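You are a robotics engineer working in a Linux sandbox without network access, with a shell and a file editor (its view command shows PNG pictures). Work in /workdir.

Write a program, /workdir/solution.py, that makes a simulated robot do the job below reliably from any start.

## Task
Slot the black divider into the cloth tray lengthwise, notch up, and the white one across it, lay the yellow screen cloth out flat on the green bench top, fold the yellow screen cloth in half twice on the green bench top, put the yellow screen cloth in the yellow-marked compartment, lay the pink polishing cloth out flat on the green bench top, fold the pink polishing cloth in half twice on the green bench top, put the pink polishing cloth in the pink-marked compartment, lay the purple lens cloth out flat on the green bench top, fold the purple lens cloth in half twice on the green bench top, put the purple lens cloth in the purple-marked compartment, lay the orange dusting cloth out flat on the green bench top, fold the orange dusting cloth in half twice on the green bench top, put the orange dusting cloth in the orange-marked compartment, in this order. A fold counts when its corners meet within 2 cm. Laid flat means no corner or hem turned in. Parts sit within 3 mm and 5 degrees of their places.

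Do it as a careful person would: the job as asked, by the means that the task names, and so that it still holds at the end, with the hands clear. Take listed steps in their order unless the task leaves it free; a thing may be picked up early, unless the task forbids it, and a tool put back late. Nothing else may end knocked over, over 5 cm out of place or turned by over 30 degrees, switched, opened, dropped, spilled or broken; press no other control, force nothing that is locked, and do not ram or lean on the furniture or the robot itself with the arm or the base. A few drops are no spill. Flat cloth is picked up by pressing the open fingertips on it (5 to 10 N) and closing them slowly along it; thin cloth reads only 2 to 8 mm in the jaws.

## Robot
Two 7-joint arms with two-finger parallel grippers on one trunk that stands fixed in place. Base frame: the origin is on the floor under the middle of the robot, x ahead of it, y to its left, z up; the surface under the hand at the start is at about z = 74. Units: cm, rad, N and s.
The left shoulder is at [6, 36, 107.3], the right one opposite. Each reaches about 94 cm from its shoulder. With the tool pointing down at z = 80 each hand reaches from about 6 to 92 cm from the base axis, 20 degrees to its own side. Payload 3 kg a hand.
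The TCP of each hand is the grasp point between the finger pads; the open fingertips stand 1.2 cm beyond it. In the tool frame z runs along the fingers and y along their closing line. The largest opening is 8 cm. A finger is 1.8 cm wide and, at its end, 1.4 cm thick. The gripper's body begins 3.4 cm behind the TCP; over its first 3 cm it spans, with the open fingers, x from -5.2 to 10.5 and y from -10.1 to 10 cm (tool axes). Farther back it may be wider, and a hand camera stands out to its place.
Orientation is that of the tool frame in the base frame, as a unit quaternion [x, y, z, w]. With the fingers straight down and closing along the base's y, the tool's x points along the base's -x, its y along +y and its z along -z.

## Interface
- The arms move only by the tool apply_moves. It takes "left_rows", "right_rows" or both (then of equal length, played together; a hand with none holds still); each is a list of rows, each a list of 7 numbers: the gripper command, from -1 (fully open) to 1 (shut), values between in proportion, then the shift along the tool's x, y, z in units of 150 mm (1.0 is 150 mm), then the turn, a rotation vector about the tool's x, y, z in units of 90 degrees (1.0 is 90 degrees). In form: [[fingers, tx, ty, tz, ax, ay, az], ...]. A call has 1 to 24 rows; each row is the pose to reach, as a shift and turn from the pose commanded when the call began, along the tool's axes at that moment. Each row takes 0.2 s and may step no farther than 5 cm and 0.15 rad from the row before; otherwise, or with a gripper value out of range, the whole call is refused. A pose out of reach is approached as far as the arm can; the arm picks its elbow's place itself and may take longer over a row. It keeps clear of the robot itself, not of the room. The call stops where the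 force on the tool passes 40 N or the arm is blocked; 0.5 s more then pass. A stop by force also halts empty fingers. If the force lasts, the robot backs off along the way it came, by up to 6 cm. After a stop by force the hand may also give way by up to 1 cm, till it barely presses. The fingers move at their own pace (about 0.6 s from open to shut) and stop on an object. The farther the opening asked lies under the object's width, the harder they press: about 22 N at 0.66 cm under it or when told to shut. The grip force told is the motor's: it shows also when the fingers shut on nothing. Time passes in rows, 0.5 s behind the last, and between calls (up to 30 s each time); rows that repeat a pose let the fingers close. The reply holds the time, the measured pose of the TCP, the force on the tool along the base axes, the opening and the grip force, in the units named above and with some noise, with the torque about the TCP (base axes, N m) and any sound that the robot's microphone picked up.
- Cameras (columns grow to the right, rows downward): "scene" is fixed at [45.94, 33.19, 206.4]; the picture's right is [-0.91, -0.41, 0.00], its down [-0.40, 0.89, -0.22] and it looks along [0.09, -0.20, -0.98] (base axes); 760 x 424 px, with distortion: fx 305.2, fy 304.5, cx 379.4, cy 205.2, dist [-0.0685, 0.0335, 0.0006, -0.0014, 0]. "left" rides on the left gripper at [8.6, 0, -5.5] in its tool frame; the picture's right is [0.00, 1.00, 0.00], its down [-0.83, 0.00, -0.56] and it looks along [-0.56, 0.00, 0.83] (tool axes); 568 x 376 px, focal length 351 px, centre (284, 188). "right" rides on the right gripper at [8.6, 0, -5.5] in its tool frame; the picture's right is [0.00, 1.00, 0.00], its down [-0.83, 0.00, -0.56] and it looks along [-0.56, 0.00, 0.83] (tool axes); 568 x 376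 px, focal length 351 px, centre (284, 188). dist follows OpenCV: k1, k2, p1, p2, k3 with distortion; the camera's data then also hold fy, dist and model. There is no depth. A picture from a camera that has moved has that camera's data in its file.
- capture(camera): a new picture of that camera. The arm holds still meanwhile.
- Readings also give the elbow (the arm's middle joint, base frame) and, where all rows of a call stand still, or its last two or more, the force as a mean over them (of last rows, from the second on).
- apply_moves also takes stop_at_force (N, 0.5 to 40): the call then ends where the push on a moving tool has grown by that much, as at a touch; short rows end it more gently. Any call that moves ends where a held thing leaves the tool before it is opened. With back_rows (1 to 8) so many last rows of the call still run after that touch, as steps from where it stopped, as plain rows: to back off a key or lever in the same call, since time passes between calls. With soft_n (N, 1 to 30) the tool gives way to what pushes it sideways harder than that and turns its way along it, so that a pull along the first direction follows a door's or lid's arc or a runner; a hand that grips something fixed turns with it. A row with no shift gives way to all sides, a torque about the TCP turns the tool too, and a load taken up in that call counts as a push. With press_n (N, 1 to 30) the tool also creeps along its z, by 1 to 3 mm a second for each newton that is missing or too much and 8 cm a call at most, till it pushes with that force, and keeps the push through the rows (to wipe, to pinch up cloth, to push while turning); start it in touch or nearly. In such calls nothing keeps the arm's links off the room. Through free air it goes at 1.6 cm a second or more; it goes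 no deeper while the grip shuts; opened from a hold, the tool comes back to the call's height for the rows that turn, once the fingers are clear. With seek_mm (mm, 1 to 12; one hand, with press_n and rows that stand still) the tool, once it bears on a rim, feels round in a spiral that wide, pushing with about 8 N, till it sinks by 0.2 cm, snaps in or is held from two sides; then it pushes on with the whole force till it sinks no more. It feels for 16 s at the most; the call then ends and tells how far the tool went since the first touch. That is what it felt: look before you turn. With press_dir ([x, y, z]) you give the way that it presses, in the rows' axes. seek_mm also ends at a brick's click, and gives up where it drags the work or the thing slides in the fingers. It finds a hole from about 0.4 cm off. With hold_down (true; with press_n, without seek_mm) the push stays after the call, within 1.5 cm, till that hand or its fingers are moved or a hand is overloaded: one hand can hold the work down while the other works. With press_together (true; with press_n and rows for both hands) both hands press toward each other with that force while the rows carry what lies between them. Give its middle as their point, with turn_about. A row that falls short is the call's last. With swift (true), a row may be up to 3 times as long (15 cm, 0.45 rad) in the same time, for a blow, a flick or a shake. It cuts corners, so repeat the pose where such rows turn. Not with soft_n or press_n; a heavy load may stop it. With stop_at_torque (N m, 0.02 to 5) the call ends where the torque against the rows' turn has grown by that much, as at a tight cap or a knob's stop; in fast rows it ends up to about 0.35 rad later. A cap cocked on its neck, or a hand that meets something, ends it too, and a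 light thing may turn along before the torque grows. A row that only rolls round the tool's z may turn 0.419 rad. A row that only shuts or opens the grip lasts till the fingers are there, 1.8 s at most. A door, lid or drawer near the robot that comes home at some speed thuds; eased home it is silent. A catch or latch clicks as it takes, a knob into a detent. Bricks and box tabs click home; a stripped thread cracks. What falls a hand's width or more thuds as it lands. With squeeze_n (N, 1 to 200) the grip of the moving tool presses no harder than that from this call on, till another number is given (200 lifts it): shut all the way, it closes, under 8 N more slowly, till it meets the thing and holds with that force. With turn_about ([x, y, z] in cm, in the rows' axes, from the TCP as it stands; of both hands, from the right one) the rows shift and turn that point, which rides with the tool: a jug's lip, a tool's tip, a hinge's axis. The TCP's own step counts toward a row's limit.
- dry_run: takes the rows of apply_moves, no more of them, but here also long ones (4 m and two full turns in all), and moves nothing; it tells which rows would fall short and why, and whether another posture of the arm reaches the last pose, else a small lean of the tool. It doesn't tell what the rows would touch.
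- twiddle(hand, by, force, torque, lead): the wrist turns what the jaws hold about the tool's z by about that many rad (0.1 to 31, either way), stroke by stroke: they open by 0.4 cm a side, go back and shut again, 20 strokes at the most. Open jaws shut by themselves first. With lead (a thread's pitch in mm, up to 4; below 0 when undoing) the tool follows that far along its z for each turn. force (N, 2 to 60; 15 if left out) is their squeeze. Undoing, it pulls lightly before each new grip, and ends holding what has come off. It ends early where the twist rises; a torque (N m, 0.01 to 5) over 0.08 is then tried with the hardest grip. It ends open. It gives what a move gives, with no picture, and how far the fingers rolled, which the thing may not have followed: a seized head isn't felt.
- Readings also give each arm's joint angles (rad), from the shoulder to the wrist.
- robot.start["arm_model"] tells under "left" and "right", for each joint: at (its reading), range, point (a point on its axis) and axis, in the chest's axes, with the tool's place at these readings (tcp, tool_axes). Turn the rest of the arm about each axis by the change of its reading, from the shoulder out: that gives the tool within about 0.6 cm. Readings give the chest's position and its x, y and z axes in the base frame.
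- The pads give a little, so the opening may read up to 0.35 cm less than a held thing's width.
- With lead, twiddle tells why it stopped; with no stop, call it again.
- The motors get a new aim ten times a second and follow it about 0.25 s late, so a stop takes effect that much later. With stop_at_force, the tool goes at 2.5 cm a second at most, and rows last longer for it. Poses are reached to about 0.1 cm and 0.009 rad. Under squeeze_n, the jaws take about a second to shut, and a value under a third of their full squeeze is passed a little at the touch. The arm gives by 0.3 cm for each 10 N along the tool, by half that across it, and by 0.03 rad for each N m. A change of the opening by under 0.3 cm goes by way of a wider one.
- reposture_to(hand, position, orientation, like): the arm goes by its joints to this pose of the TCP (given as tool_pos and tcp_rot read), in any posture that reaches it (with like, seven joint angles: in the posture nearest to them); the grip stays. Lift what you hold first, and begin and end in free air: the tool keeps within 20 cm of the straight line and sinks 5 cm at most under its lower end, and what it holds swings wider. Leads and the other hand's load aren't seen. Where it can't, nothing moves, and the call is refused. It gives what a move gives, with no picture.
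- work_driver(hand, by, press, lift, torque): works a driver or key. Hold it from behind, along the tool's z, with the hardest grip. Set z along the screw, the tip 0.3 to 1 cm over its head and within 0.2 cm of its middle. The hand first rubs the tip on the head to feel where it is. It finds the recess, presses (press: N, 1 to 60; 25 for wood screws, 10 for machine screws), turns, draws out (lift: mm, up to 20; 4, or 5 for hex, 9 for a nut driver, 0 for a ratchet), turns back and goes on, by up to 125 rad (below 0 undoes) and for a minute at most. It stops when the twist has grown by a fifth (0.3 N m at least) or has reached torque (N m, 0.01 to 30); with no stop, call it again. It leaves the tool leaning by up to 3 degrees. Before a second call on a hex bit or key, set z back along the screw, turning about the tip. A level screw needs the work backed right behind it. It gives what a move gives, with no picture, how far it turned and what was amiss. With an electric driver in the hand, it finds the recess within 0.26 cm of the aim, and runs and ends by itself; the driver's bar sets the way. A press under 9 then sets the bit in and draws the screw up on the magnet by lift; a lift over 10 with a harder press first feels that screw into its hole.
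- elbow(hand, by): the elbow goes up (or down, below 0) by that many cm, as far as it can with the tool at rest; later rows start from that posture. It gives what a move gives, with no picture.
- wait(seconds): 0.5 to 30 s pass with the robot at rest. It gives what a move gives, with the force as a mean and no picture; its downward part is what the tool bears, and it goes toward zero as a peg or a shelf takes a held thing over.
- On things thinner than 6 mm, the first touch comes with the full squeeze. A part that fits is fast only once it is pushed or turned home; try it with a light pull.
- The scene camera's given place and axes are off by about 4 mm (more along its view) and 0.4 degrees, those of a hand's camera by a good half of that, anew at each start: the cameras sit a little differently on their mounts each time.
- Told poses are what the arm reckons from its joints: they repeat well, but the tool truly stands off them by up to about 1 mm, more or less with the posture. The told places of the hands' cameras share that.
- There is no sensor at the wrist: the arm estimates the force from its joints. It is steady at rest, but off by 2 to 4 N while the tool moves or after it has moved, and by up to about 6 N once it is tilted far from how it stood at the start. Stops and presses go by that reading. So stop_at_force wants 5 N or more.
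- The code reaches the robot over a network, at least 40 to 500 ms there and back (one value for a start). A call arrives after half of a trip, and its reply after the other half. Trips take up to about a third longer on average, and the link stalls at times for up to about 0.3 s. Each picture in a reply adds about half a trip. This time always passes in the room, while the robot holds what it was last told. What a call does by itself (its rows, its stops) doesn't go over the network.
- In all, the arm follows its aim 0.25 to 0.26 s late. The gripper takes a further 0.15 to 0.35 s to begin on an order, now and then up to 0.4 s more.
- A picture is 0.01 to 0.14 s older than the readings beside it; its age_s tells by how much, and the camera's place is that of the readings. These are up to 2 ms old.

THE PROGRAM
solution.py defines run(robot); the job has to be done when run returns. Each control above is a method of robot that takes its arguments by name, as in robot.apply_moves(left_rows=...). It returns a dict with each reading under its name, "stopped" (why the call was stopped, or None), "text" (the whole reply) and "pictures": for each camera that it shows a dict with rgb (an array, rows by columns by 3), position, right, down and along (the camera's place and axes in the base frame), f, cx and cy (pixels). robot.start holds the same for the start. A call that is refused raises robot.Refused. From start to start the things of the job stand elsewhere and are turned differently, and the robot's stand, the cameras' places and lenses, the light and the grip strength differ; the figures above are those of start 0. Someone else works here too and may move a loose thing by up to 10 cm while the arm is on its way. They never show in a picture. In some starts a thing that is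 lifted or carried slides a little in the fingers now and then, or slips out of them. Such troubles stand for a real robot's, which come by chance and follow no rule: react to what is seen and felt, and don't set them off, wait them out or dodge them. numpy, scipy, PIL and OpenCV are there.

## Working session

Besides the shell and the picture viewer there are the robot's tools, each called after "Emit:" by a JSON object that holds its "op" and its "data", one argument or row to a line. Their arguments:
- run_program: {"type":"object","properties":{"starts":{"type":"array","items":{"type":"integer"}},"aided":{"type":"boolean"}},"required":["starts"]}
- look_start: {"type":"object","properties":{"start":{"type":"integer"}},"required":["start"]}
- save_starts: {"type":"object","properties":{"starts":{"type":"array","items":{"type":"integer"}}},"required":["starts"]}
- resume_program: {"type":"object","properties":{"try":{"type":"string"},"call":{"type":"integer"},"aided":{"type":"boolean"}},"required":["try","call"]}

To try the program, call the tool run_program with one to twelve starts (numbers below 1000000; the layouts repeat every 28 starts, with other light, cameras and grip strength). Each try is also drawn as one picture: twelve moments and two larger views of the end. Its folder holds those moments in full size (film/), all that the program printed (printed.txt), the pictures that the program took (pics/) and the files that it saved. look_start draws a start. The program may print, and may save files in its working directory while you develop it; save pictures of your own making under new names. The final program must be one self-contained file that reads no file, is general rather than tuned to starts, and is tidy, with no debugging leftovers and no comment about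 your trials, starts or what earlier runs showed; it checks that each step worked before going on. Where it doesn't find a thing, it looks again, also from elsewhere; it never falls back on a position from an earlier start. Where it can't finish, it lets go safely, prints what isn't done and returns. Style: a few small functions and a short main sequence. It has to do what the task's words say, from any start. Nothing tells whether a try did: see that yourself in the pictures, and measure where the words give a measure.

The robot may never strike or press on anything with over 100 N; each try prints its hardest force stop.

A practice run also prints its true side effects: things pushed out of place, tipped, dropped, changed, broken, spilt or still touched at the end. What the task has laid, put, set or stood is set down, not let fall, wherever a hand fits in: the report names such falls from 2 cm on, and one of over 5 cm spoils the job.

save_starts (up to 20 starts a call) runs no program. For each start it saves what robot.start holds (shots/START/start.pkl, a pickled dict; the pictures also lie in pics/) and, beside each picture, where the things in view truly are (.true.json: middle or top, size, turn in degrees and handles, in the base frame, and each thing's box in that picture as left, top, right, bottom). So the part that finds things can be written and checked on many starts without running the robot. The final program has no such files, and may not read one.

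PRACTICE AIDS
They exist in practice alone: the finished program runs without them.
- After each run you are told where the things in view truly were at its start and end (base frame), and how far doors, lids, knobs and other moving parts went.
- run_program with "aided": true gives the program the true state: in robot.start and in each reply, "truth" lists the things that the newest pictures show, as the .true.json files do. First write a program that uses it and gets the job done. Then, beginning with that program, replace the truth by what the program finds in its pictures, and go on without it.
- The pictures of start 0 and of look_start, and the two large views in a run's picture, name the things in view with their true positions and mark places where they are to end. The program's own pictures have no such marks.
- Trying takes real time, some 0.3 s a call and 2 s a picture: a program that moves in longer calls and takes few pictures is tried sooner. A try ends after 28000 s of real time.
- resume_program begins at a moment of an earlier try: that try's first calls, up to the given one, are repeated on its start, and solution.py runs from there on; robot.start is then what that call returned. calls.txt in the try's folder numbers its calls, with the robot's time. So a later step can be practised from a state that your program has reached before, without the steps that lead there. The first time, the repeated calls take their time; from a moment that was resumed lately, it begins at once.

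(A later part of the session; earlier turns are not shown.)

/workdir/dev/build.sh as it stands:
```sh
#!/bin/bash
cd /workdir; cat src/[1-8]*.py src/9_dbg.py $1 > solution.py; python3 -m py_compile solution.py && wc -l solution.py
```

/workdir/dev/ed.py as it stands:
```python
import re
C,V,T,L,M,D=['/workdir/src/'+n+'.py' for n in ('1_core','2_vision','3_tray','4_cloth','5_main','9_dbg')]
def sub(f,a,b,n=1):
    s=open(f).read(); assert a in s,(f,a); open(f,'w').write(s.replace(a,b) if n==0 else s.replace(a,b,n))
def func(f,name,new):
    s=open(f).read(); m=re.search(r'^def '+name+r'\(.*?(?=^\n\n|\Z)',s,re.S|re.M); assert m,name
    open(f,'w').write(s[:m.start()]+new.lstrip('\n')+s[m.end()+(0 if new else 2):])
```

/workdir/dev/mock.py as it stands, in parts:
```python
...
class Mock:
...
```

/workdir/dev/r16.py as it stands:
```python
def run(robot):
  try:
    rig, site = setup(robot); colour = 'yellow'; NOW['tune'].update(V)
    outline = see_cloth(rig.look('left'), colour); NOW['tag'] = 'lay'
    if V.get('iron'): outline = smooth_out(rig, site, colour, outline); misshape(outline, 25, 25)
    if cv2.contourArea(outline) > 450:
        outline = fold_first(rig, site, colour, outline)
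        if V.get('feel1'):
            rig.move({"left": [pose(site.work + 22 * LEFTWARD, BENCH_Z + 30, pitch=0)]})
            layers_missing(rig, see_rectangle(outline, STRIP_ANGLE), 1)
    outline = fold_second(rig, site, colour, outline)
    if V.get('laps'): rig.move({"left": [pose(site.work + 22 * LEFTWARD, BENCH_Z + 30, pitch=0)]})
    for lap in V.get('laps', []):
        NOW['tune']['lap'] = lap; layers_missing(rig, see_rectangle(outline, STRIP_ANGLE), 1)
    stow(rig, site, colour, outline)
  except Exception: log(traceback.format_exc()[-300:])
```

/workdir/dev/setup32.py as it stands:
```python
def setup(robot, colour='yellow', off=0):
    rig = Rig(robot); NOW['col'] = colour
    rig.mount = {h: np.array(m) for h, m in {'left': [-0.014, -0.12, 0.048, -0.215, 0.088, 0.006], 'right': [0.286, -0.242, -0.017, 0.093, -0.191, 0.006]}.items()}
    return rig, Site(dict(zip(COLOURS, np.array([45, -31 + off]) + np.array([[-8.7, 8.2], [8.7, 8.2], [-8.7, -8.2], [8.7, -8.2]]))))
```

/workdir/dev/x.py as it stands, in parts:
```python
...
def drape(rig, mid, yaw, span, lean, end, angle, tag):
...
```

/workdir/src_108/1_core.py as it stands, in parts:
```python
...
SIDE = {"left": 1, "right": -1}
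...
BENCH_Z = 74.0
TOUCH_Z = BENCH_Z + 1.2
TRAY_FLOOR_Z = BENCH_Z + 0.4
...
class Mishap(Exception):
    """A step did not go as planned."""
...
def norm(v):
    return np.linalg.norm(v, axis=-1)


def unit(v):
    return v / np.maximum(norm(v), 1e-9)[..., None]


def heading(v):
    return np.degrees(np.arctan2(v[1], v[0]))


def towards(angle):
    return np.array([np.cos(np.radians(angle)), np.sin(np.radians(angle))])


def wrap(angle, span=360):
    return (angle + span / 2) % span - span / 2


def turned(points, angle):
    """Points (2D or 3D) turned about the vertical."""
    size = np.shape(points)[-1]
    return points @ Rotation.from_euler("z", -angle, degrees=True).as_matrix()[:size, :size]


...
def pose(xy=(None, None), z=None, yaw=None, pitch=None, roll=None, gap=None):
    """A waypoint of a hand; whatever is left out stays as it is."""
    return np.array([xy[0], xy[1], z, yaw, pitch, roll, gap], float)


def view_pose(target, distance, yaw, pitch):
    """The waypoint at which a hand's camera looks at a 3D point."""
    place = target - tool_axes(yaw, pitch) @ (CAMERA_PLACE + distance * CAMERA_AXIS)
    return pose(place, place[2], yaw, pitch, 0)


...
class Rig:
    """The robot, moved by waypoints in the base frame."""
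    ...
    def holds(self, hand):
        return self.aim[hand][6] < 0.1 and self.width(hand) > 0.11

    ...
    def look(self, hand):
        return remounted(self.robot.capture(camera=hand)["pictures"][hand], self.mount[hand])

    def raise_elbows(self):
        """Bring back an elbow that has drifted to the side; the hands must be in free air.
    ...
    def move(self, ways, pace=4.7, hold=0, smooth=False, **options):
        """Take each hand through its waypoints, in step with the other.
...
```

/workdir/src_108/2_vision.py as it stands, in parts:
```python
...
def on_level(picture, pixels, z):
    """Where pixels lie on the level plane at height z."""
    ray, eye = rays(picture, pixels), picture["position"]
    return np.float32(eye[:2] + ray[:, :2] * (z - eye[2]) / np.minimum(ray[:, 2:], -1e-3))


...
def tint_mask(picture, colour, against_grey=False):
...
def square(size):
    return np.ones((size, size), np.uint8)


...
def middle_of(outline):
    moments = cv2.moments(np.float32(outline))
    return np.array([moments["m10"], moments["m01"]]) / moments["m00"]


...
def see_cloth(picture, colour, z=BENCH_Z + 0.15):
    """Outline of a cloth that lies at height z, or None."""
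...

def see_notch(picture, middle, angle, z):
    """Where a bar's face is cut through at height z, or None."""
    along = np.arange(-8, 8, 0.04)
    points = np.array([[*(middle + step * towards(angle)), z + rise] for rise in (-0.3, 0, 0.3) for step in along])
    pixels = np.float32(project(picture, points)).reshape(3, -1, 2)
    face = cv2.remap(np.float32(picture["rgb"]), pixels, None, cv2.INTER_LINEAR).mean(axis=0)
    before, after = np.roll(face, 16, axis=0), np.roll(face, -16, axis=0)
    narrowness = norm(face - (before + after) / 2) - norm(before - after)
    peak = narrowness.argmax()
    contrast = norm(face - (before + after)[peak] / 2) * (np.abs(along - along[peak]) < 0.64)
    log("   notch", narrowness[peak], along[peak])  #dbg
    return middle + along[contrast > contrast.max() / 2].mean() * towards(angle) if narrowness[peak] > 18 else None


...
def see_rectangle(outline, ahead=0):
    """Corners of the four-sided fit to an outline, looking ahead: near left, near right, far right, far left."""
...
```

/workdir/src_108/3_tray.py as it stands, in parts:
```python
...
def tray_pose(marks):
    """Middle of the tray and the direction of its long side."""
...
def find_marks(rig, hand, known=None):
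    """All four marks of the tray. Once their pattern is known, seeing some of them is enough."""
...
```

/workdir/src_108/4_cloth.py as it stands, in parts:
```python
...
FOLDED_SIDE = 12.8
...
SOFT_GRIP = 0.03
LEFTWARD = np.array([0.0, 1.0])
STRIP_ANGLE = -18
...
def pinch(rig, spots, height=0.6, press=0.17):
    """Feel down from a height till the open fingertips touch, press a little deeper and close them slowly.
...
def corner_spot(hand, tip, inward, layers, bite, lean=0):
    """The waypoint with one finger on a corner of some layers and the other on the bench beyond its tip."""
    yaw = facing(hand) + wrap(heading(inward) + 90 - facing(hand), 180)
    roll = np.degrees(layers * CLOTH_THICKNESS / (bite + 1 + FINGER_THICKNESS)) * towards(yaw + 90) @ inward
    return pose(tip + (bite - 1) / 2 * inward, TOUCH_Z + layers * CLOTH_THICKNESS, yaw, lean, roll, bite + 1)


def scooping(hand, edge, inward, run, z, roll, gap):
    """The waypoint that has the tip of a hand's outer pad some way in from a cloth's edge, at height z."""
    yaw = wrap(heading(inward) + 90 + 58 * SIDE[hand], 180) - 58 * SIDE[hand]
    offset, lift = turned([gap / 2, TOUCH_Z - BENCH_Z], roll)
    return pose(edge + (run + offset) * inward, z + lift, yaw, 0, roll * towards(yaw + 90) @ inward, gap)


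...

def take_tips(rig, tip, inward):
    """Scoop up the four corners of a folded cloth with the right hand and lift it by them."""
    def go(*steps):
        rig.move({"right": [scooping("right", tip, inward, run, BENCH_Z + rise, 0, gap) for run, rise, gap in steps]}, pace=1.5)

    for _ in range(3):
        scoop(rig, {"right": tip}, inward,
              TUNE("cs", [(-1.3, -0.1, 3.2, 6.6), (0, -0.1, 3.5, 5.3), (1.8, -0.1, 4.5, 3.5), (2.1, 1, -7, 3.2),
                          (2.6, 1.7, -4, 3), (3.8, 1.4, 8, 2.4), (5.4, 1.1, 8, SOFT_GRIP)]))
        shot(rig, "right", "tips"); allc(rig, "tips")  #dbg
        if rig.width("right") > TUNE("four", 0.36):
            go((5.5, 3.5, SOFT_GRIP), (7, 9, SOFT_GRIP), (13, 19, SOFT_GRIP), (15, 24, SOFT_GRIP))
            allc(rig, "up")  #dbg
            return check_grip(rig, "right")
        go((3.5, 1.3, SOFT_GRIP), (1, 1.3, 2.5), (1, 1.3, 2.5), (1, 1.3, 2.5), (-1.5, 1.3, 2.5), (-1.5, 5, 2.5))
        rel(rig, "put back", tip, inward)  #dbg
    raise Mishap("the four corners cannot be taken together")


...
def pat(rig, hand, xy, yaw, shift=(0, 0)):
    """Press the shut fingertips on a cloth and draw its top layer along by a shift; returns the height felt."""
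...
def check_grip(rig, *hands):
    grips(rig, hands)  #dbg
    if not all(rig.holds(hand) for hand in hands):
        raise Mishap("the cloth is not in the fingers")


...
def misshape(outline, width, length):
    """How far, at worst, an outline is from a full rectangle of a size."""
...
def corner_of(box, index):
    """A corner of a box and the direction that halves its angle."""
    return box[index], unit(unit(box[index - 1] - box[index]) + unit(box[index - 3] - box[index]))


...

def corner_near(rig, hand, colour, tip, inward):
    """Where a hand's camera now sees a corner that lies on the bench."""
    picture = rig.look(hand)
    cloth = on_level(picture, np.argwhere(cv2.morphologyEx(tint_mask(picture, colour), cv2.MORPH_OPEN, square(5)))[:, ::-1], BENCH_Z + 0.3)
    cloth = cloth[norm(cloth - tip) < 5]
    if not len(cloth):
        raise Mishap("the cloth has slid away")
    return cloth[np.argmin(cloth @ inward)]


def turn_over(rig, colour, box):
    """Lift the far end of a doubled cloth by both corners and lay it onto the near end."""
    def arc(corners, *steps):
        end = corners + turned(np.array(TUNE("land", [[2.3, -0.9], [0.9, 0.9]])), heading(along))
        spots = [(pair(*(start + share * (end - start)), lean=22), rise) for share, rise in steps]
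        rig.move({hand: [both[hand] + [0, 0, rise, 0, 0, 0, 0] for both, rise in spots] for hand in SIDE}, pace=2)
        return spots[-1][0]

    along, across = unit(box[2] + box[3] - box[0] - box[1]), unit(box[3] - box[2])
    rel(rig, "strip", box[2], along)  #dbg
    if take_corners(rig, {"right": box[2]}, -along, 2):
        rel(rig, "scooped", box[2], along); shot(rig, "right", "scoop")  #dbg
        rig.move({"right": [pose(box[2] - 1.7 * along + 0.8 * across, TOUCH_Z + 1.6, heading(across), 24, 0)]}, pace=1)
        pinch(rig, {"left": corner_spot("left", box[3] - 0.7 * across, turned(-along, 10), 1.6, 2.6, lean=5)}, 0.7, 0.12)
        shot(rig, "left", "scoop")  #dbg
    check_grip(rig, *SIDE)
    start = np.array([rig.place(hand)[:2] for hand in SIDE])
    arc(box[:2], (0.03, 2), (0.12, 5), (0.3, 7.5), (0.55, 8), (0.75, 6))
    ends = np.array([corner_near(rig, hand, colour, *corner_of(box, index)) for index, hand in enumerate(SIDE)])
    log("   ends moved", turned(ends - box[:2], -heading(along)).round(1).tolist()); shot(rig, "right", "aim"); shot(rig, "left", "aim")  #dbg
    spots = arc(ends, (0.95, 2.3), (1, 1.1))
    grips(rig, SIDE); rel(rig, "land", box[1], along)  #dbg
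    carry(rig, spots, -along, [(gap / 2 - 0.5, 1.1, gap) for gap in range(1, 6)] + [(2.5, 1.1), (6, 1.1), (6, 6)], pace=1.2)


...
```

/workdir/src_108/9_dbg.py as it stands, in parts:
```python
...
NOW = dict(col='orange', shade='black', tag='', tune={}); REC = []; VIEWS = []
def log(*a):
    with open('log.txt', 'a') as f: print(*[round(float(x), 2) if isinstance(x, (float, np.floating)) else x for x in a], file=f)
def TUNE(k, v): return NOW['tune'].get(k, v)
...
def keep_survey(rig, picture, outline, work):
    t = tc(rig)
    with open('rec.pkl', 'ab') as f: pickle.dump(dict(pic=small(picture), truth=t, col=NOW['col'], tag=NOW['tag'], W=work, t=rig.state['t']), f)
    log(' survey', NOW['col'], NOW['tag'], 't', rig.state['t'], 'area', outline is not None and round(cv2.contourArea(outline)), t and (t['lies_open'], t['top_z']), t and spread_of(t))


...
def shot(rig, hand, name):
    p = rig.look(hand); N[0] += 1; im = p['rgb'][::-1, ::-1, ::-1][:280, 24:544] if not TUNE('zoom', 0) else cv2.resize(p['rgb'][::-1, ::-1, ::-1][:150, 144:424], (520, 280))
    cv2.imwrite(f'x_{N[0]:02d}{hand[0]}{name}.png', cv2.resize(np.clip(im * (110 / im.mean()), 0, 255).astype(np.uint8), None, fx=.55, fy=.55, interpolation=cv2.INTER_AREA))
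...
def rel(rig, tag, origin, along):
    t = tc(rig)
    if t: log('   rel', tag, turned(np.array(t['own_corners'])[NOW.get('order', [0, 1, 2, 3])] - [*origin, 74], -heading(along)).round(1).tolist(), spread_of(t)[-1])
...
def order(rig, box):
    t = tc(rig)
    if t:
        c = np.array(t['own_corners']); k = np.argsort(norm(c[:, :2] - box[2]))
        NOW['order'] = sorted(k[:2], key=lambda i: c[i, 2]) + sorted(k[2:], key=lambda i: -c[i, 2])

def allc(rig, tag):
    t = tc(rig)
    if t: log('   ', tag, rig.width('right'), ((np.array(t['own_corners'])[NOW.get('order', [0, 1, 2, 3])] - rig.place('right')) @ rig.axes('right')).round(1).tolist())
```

View /workdir/view/a.png

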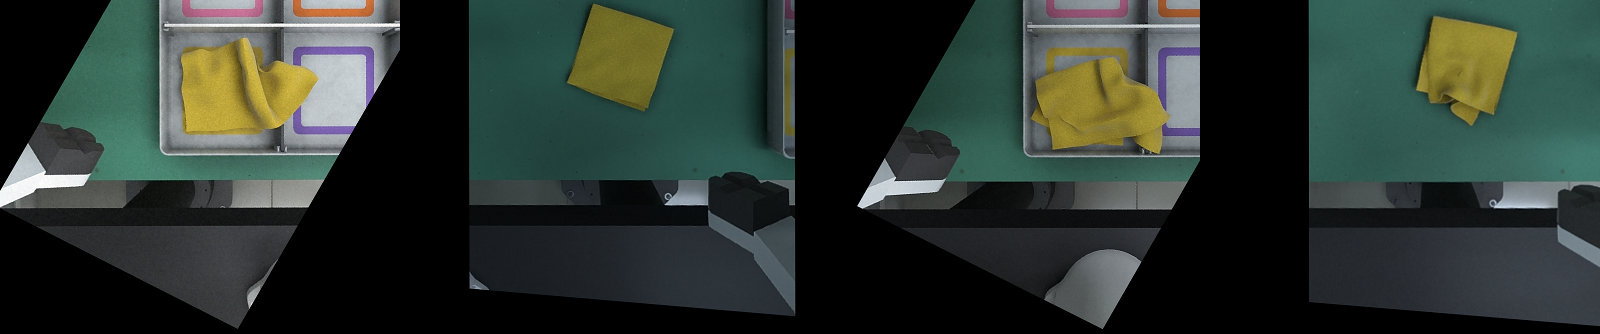

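```bash
cd /workdir && python3 - <<'E'
exec(open('dev/ed.py').read())
import re
def drop(f,name):
    s=open(f).read(); s2=re.sub(r'def %s\(.*?\n\n\n'%name,'',s,count=1,flags=re.S); assert s2!=s; open(f,'w').write(s2)
drop(L,'turn_up'); drop(L,'take_tips'); drop(L,'layers_missing')
sub(V,'''def see_notch(''','''def see_spread(picture, colour):
    """The places on the bench's level at which a colour shows."""
    mask = cv2.morphologyEx(tint_mask(picture, colour), cv2.MORPH_OPEN, square(5))
    return on_level(picture, np.argwhere(mask)[:, ::-1], BENCH_Z)


def see_notch(''')
func(L,'corner_near','''def corner_near(rig, hand, colour, box, index):
    """Where a hand's camera now sees a near corner, which may have slid along its side or risen."""
    picture, (tip, inward) = rig.look(hand), corner_of(box, index)
    cloth, eye = see_spread(picture, colour), picture["position"][:2]
    cloth = cloth[norm(cloth - tip) < 5]
    if not len(cloth):
        raise Mishap("the cloth has slid away")
    sight, across = cloth[np.argmin(cloth @ inward)] - eye, box[0] - box[1]
    return eye + sight * min(1, (tip - eye) @ across / (sight @ across))


def leaves_layer(rig, colour, inward):
    """Whether a layer still lies beyond the right hand's fingers after they have scooped up a corner."""
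    cloth = see_spread(rig.look("right"), colour) - rig.place("right")[:2]
    log("   beyond", np.min(cloth[norm(cloth) < 6] @ inward, initial=0))  #dbg
    return np.any((norm(cloth) < 6) & (cloth @ inward < -2.4))
''')
sub(L,'corner_near(rig, hand, colour, *corner_of(box, index))','corner_near(rig, hand, colour, box, index)')
sub(L,'[[2.3, -0.9], [0.9, 0.9]]','[[2.5, -0.9], [1.3, 0.9]]')
sub(L,'''        pinch(rig, {"left": corner_spot("left", box[3] - 0.7 * across, turned(-along, 10), 1.6, 2.6, lean=5)}, 0.7, 0.12)
        shot(rig, "left", "scoop")  #dbg
''','''        for deeper in (0, 0.6, 1.1):
            if not rig.holds("left"):
                tip = box[3] - across - deeper * (along + across / 2)
                pinch(rig, {"left": corner_spot("left", tip, turned(-along, 10), 1.6, 2.6, lean=5)}, 0.7, 0.15)
                shot(rig, "left", "scoop")  #dbg
''')
sub(L,'''[(2.5, 1.1), (6, 1.1), (6, 6)], pace=1.2)
''','''[(2.5, 1.1), (5, 1.1), (5, 4)], pace=1.2)
    rig.move({hand: [pose(box.mean(axis=0) + 15 * SIDE[hand] * LEFTWARD, BENCH_Z + 14, pitch=0)] for hand in SIDE})
''')
func(L,'fold_second','''def look_down(rig, colour, place, z=BENCH_Z + 0.4):
    """The right hand's picture of a folded cloth from close above, and the cloth's outline."""
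    rig.move({"right": [view_pose(np.append(place, z), 35, 60, -30), pose(gap=8)], "left": [rig.rest["left"]]})
    rig.raise_elbows()
    picture = rig.look("right")
    outline = see_cloth(picture, colour, z)
    keep_survey(rig, picture, outline, place)  #dbg
    if outline is None:
        raise Mishap(f"the {colour} cloth is not where it was put")
    return picture, outline


def fold_second(rig, colour, outline):
    """Fold the doubled cloth end onto end and press the crease; returns its new outline."""
    box = see_rectangle(outline, STRIP_ANGLE)
    order(rig, box)  #dbg
    rig.move({"left": [rig.rest["left"]]})
    turn_over(rig, colour, box)
    NOW["tag"] = "f2"  #dbg
    box = see_rectangle(look_down(rig, colour, (box[0] + box[1] + 2 * box.mean(axis=0)) / 4)[1], STRIP_ANGLE)
    along = unit(box[2] + box[3] - box[0] - box[1])
    for share in (0.25, 0.75):
        pat(rig, "right", box[2] + share * (box[3] - box[2]) - 1 * along, heading(along))
    outline = look_down(rig, colour, box.mean(axis=0))[1]
    rel(rig, "folded", box[1], along)  #dbg
    if misshape(outline, FOLDED_SIDE, FOLDED_SIDE) > TUNE("f2", 1.5):
        raise Mishap("the second fold is uneven")
    return outline


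def push_to_edge(rig, colour, place):
    """Slide a folded cloth by its crease till its four corners overhang the bench; returns its box."""
    for _ in range(4):
        picture, outline = look_down(rig, colour, place)
        box, bench = see_rectangle(outline, STRIP_ANGLE), see_spread(picture, "green")
        along = unit(box[2] + box[3] - box[0] - box[1])
        edge = np.percentile(bench[np.abs(bench[:, 1] - box[1, 1]) < 12, 0], 0.5)
        run = (outline[:, 0].min() - edge + TUNE("over", 2.3)) / along[0]
        log("   edge", edge, "run", run, "angle", heading(along))  #dbg
        if run < 0.6:
            return box
        start, place = (box[2] + box[3]) / 2 + 0.8 * along, box.mean(axis=0) - run * along
        rig.move({"right": [pose(start + 1.2 * along, TOUCH_Z + 4, heading(along), 0, 0, 6.5), pose(z=TOUCH_Z + 1)]})
        rig.move({"right": [pose(z=TOUCH_Z + 0.2), pose(), pose(start - run * along), pose(),
                            pose(start - (run - 1) * along), pose(z=TOUCH_Z + 2)]}, pace=0.8)
    raise Mishap("the cloth will not slide")


def take_tips(rig, colour, tip, inward):
    """Turn up the overhanging corners of a folded cloth from below and lift the cloth by them."""
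    def go(*steps, **options):
        rig.move({"right": [scooping("right", tip, inward, run, BENCH_Z + rise, *rest) for run, rise, *rest in steps]}, **options)

    go((-0.5, 8, 10, 7.8), (-0.5, 2, 20, 7.8), (-0.3, -1.8, 21, 7.8))
    go(*TUNE("cs", [(0.4, -1.8, 21, 7.8), (1.3, 0.1, 15, 5), (1.6, 0.8, 0, 2.6), (1.9, 0.6, 0, 1.7), (3.5, 0.6, 0, SOFT_GRIP)]),
       pace=0.2, hold=2)
    shot(rig, "right", "tips"); allc(rig, "tips")  #dbg
    if leaves_layer(rig, colour, inward):
        raise Mishap("a corner of the cloth was left behind")
    go((3.6, 3.5, 0, None), (5, 9, 0, None), (12, 19, 0, None), (15, 23, 0, None), pace=1.5)
    shot(rig, "right", "tips"); allc(rig, "up")  #dbg
    check_grip(rig, "right")
'''.replace('None)','SOFT_GRIP)').replace('is SOFT_GRIP)','is None)'))
func(L,'stow','''def drape(rig, place, onward):
    """Draw a cloth that hangs by its corners down into a compartment, let go and wipe the corners flat."""
    def go(*steps, **options):
        rig.move({"right": [pose(place + run * onward, TOUCH_Z + 0.4 + rise, heading(onward) - 90, 0, -lean, gap)
                            for run, rise, lean, gap in steps]}, **options)

    go((2, 23, 15, None), (-12, 22, 42, None), smooth=True, hold=3)
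    go((-12, 17, 42, None), (-9, 14.5, 36, None), (-5, 11.5, 26, None), (0, 7, 16, None), (3, 3, 8, None), (4.2, 1.1, 0, None), pace=2)
    shot(rig, "right", "drape"); rel(rig, "drape", place, onward)  #dbg
    go((4.2, 1.1, 0, 1), (4.7, 1.1, 0, 2), *[(4.9, 1.1, 0, 2.4)] * 2, (6.7, 1.1, 0, 2.4), (6.7, 4.5, 0, 2.4), pace=1.2)
    shot(rig, "right", "drape"); rel(rig, "let go", place, onward)  #dbg
    go((2, 4, 0, 0.2), *[(2, 1, 0, 0.2)] * 2, (7, 1, 0, 0.2), *[(7, 0.5, 0, 0.2)] * 3, (7, 5, 0, 0.2), pace=1.2)


def stow(rig, site, colour, outline):
    """Take the folded cloth to its compartment."""
    site.marks = find_marks(rig, "right", site.marks)
    place, onward = site.marks[TUNE("to", colour)], towards(wrap(tray_pose(site.marks)[1], 90) + 45)
    box = push_to_edge(rig, colour, middle_of(outline))
    rel(rig, "pushed", *corner_of(box, 1))  #dbg
    take_tips(rig, colour, *corner_of(box, 1))
    drape(rig, place, onward)
    NOW["tag"] = "in"  #dbg
    outline = look_down(rig, colour, place, TRAY_FLOOR_Z + 0.4)[1]
    rel(rig, "stowed", place, onward)  #dbg
    if norm(middle_of(outline) - place) > 2.5 or misshape(outline, FOLDED_SIDE, FOLDED_SIDE) > 1.5:
        raise Mishap("the cloth does not lie folded in its compartment")
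''')
sub(M,'fold_second(rig, site, colour','fold_second(rig, colour')
E
sed -i 's/fold_second(rig, site, colour/fold_second(rig, colour/' dev/r16.py
sed -i 's/    return rig, Site/    rig.rest["left"][1] += 7\n    return rig, Site/' dev/setup32.py
bash dev/build.sh; python3 - <<'E'
exec(open('/workdir/dev/mock.py').read())
for y in (-12.8,-22.8,-29,-32.8,-39.2,-49.2):
  for x in (36.3,53.7):
    rig=Rig(Mock()); print('--',x,y)
    rig.move({'left':[rig.rest['left']]})
    leaves_layer=lambda *a:False
    take_tips(rig,'yellow',np.array([20.7,3.]),towards(27))
    drape(rig,np.array([x,y]),towards(45)); rig.move({"right": [view_pose(np.array([x,y,74.8]), 35, 60, -30)]}); print(rig.state['t'],rig.state['right_joint angles'])
E
```

```text
1310 solution.py
-- 36.3 -12.8
  tight 36 [ 0.25 -0.04 -0.06  2.15 -0.89  0.41  1.72  2.24] [ 58.  26. 106.] [ 37. -11. 101.] ['<module>']
42.0 [-0.89  0.41  1.72  2.24 -0.45  1.54  0.05]
-- 53.7 -12.8
42.0 [-0.23  0.54  0.96  1.71 -0.57  1.67 -0.17]
-- 36.3 -22.8
  tight 45 [ 0.25 -0.04 -0.06  2.15 -1.27  0.67  1.96  2.42] [ 58.  26. 106.] [ 37. -21. 101.] ['<module>']
42.0 [-1.27  0.67  1.96  2.42 -0.65  1.64  0.07]
-- 53.7 -22.8
42.0 [-0.59  0.44  1.13  1.91 -0.61  1.58 -0.28]
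-- 36.3 -29
  tight 51 [ 0.25 -0.04 -0.06  2.15 -1.51  0.73  2.06  2.51] [ 58.  26. 106.] [ 37. -27. 101.] ['<module>']
42.0 [-1.51  0.73  2.06  2.51 -0.72  1.66 -0.03]
-- 53.7 -29
42.0 [-0.83  0.4   1.25  2.01 -0.64  1.53 -0.36]
-- 36.3 -32.8
  tight 55 [ 0.25 -0.04 -0.06  2.15 -1.65  0.76  2.1   2.56] [ 58.  26. 106.] [ 37. -31. 101.] ['<module>']
42.0 [-1.65  0.76  2.1   2.56 -0.76  1.67 -0.1 ]
-- 53.7 -32.8
  tight 52 [ 0.25 -0.04 -0.06  2.15 -0.96  0.38  1.31  2.05] [ 58.  26. 106.] [ 55. -31. 101.] ['<module>']
42.0 [-0.96  0.38  1.31  2.05 -0.67  1.51 -0.42]
-- 36.3 -39.2
  tight 61 [ 0.25 -0.04 -0.06  2.15 -1.88  0.8   2.16  2.61] [ 58.  26. 106.] [ 37. -37. 101.] ['<module>']
42.0 [-1.88  0.8   2.16  2.61 -0.84  1.66 -0.24]
-- 53.7 -39.2
  tight 58 [ 0.25 -0.04 -0.06  2.15 -1.17  0.36  1.39  2.1 ] [ 58.  26. 106.] [ 55. -37. 101.] ['<module>']
42.0 [-1.17  0.36  1.39  2.1  -0.71  1.46 -0.51]
-- 36.3 -49.2
  tight 71 [ 0.25 -0.04 -0.06  2.15 -2.18  0.81  2.18  2.64] [ 58.  26. 106.] [ 37. -47. 101.] ['<module>']
42.0 [-2.18  0.81  2.18  2.64 -0.97  1.61 -0.48]
-- 53.7 -49.2
  tight 67 [ 0.25 -0.04 -0.06  2.15 -1.37  0.32  1.39  2.13] [ 58.  26. 106.] [ 55. -47. 101.] ['<module>']
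42.0 [-1.37  0.32  1.39  2.13 -0.77  1.38 -0.68]
```

```bash
cd /workdir && wc -l src/* && cat src/1_core.py
```

```text
  219 src/1_core.py
  153 src/2_vision.py
  188 src/3_tray.py
  620 src/4_cloth.py
   48 src/5_main.py
   82 src/9_dbg.py
 1310 total
"""Slot two dividers into a tray, then lay out, fold and stow four cloths.

Lengths are in cm and angles in degrees, in the robot's base frame.
"""
import re
from contextlib import suppress

import cv2
import numpy as np
from scipy.ndimage import distance_transform_edt, map_coordinates
from scipy.optimize import least_squares
from scipy.spatial.transform import Rotation

SIDE = {"left": 1, "right": -1}
OTHER = {"left": "right", "right": "left"}
SHOULDER = {"left": np.array([6.0, 36.0]), "right": np.array([6.0, -36.0])}
CAMERA_PLACE = np.array([8.6, 0.0, -5.5])
CAMERA_AXIS = np.array([-0.56, 0.0, 0.83])
BENCH_Z = 74.0
TOUCH_Z = BENCH_Z + 1.2
TRAY_FLOOR_Z = BENCH_Z + 0.4
TRAY_RIM_Z = BENCH_Z + 4.0
COLOURS = ("yellow", "pink", "purple", "orange")


class Mishap(Exception):
    """A step did not go as planned."""


# ---------------------------------------------------------------- geometry

def norm(v):
    return np.linalg.norm(v, axis=-1)


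def unit(v):
    return v / np.maximum(norm(v), 1e-9)[..., None]


def heading(v):
    return np.degrees(np.arctan2(v[1], v[0]))


def towards(angle):
    return np.array([np.cos(np.radians(angle)), np.sin(np.radians(angle))])


def wrap(angle, span=360):
    return (angle + span / 2) % span - span / 2


def turned(points, angle):
    """Points (2D or 3D) turned about the vertical."""
    size = np.shape(points)[-1]
    return points @ Rotation.from_euler("z", -angle, degrees=True).as_matrix()[:size, :size]


# ------------------------------------------------------------------ motion

def tool_axes(yaw, pitch=0.0, roll=0.0):
    """Fingers down, camera facing along yaw; pitch swings the fingers forward."""
    return Rotation.from_euler("ZYX", [yaw, -pitch, roll], degrees=True).as_matrix() * [-1, 1, -1]


def tool_angles(axes):
    return Rotation.from_matrix(axes * [-1, 1, -1]).as_euler("ZYX", degrees=True) * [1, -1, 1]


def pose(xy=(None, None), z=None, yaw=None, pitch=None, roll=None, gap=None):
    """A waypoint of a hand; whatever is left out stays as it is."""
    return np.array([xy[0], xy[1], z, yaw, pitch, roll, gap], float)


def view_pose(target, distance, yaw, pitch):
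    """The waypoint at which a hand's camera looks at a 3D point."""
    place = target - tool_axes(yaw, pitch) @ (CAMERA_PLACE + distance * CAMERA_AXIS)
    return pose(place, place[2], yaw, pitch, 0)


def bearing(hand, xy):
    return heading(xy - SHOULDER[hand])


def reach(hand, xy):
    return norm(xy - SHOULDER[hand])


def easy_yaw(hand, xy, yaw, span=360):
    """The yaw, give or take whole spans, nearest the middle of the wrist's range."""
    middle = bearing(hand, xy[:2]) - 45 * SIDE[hand]
    return middle + wrap(yaw - middle, span)


class Rig:
    """The robot, moved by waypoints in the base frame."""

    def __init__(self, robot):
        self.robot = robot
        self.state = robot.start
        self.aim = {hand: self.measured(hand) for hand in SIDE}
        self.mount = {hand: np.zeros(6) for hand in SIDE}
        self.rest = {"left": pose((58, 26), 106, -60, 0, 0, 8), "right": pose((44, -60), 106, 60, 0, 0, 8)}

    def place(self, hand):
        return np.array(self.state[hand + "_tool_pos"], float)

    def axes(self, hand):
        return Rotation.from_quat(self.state[hand + "_tcp_rot"]).as_matrix()

    def width(self, hand):
        return self.state[hand + "_width"]

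    def holds(self, hand):
        return self.aim[hand][6] < 0.1 and self.width(hand) > 0.11

    def measured(self, hand):
        place = self.place(hand)
        yaw, pitch, roll = tool_angles(self.axes(hand))
        return pose(place, place[2], easy_yaw(hand, place, yaw), pitch, roll, self.width(hand))

    def look(self, hand):
        return remounted(self.robot.capture(camera=hand)["pictures"][hand], self.mount[hand])

    def raise_elbows(self):
        """Bring back an elbow that has drifted to the side; the hands must be in free air.

        The left elbow is kept leaning inward, away from the wall beside it.
        """
        for hand, lean, play in (("left", 0.17, 0.24), ("right", 0, 0.3)):
            joints, place = self.state[hand + "_joint angles"], self.measured(hand)
            if abs(joints[2] - lean) > play and place[4] < 35:
                swing, twist = SIDE[hand] * np.radians([-bearing(hand, place[:2]), place[3] - bearing(hand, place[:2])])
                upright = [swing - lean, joints[1], lean, joints[3], 0, joints[5], twist]
                before = self.state["t"]  #dbg
                with suppress(self.robot.Refused):
                    self.state = self.robot.reposture_to(hand=hand, position=place[:3].tolist(), like=[*map(float, upright)],
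                                                         orientation=list(self.state[hand + "_tcp_rot"]))
                log("   elbow", before, self.state["t"] - before, hand, joints[:3], self.state[hand + "_joint angles"][:3], norm(self.place(hand) - place[:3]), self.state["stopped"])  #dbg

    def move(self, ways, pace=4.7, hold=0, smooth=False, **options):
        """Take each hand through its waypoints, in step with the other.

        Returns whether a touch that was asked for ended the move. A knock is a Mishap;
        after a stop without force, the move goes on.
        """
        legs = max(len(way) for way in ways.values())
        paths = np.array([[self.aim[hand]] + way + [pose()] * (legs - len(way)) for hand, way in ways.items()])
        for leg in range(legs):
            paths[:, leg + 1] = np.where(np.isnan(paths[:, leg + 1]), paths[:, leg], paths[:, leg + 1])
        for _ in range(5):
            paths[:, 0, :6] = [self.measured(hand)[:6] for hand in ways]
            stopped, leg = self.follow(dict(zip(ways, paths)), row_moments(paths, pace, hold, smooth), options)
            if not stopped:
                return False
            if "force" in stopped:
                break
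            paths = paths[:, leg:]
        if "force" in stopped and "stop_at_force" in options:
            return True
        raise Mishap(stopped)

    def follow(self, paths, moments, options):
        """Play the rows of some paths; returns why and on which leg they were stopped, if so."""
        for first in range(0, len(moments), 24):
            part = moments[first:first + 24]
            tracks = {hand: np.array([np.interp(part, range(len(path)), column) for column in path.T]).T
                      for hand, path in paths.items()}
            rows = {hand + "_rows": [self.row(hand, point) for point in track] for hand, track in tracks.items()}
            try:
                self.state = self.robot.apply_moves(**rows, **options)
            except self.robot.Refused as refusal:
                self.stay(*paths)
                raise Mishap(f"a move was refused: {refusal}") from None
            trace(self, tracks, options)  #dbg
            stopped = self.state["stopped"]
            found = re.search(r"row (\d+)", stopped or "")
            last = min(int(found[1]), len(part)) - 1 if found else -1
            self.aim.update({hand: track[last] for hand, track in tracks.items()})
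            if stopped:
                self.stay(*paths)
                return stopped, int(np.ceil(part[last])) - 1
            if first + 24 < len(moments) and any(norm(self.place(hand) - self.aim[hand][:3]) > 0.25 for hand in paths):
                return "a hand falls short", int(part[-1])
        return None, None

    def feel_down(self, hand):
        """Lower a hand slowly till it touches; returns its height."""
        self.move({hand: [pose(z=TOUCH_Z - 0.4)]}, pace=0.08, stop_at_force=5)
        return self.place(hand)[2]

    def feel_in(self, hand):
        """Press what the shut hand holds on a rim and feel round till it sinks."""
        self.state = self.robot.apply_moves(**{hand + "_rows": [[1, 0, 0, 0, 0, 0, 0]] * 2}, press_n=10, seek_mm=4)
        log("   seek", self.state["t"], self.place(hand), self.state["stopped"], [l for l in self.state["text"].split("\n") if "seek" in l or "felt" in l or "sank" in l])  #dbg
        self.stay(hand)

    def stay(self, *hands):
        for hand in hands:
            self.aim[hand][:6] = self.measured(hand)[:6]

    def row(self, hand, point):
        axes = self.axes(hand)
        shift = (point[:3] - self.place(hand)) @ axes / 15
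        turn = Rotation.from_matrix(axes.T @ tool_axes(*point[3:6])).as_rotvec(degrees=True) / 90
        return [float(value) for value in (np.clip(1 - point[6] / 4, -1, 1), *shift, *turn)]


def row_moments(paths, pace, hold, smooth):
    """Where along the paths' legs the rows fall, so that no row steps too far."""
    step = np.abs(np.diff(paths, axis=1))
    turn = np.hypot(step[..., 3] + step[..., 5], step[..., 4])
    rows = np.maximum(np.maximum(norm(step[..., :3]) / pace, turn / 8).max(axis=0), 1)
    marks = np.append(0, np.cumsum(rows if smooth else np.ceil(rows)))
    share = np.linspace(0, 1, int(np.ceil(marks[-1] * (1.5 if smooth else 1))) + 1)[1:]
    if smooth:
        share = share ** 2 * (3 - 2 * share)
    return np.interp(np.append(share, [1] * hold) * marks[-1], marks, range(len(marks)))
```

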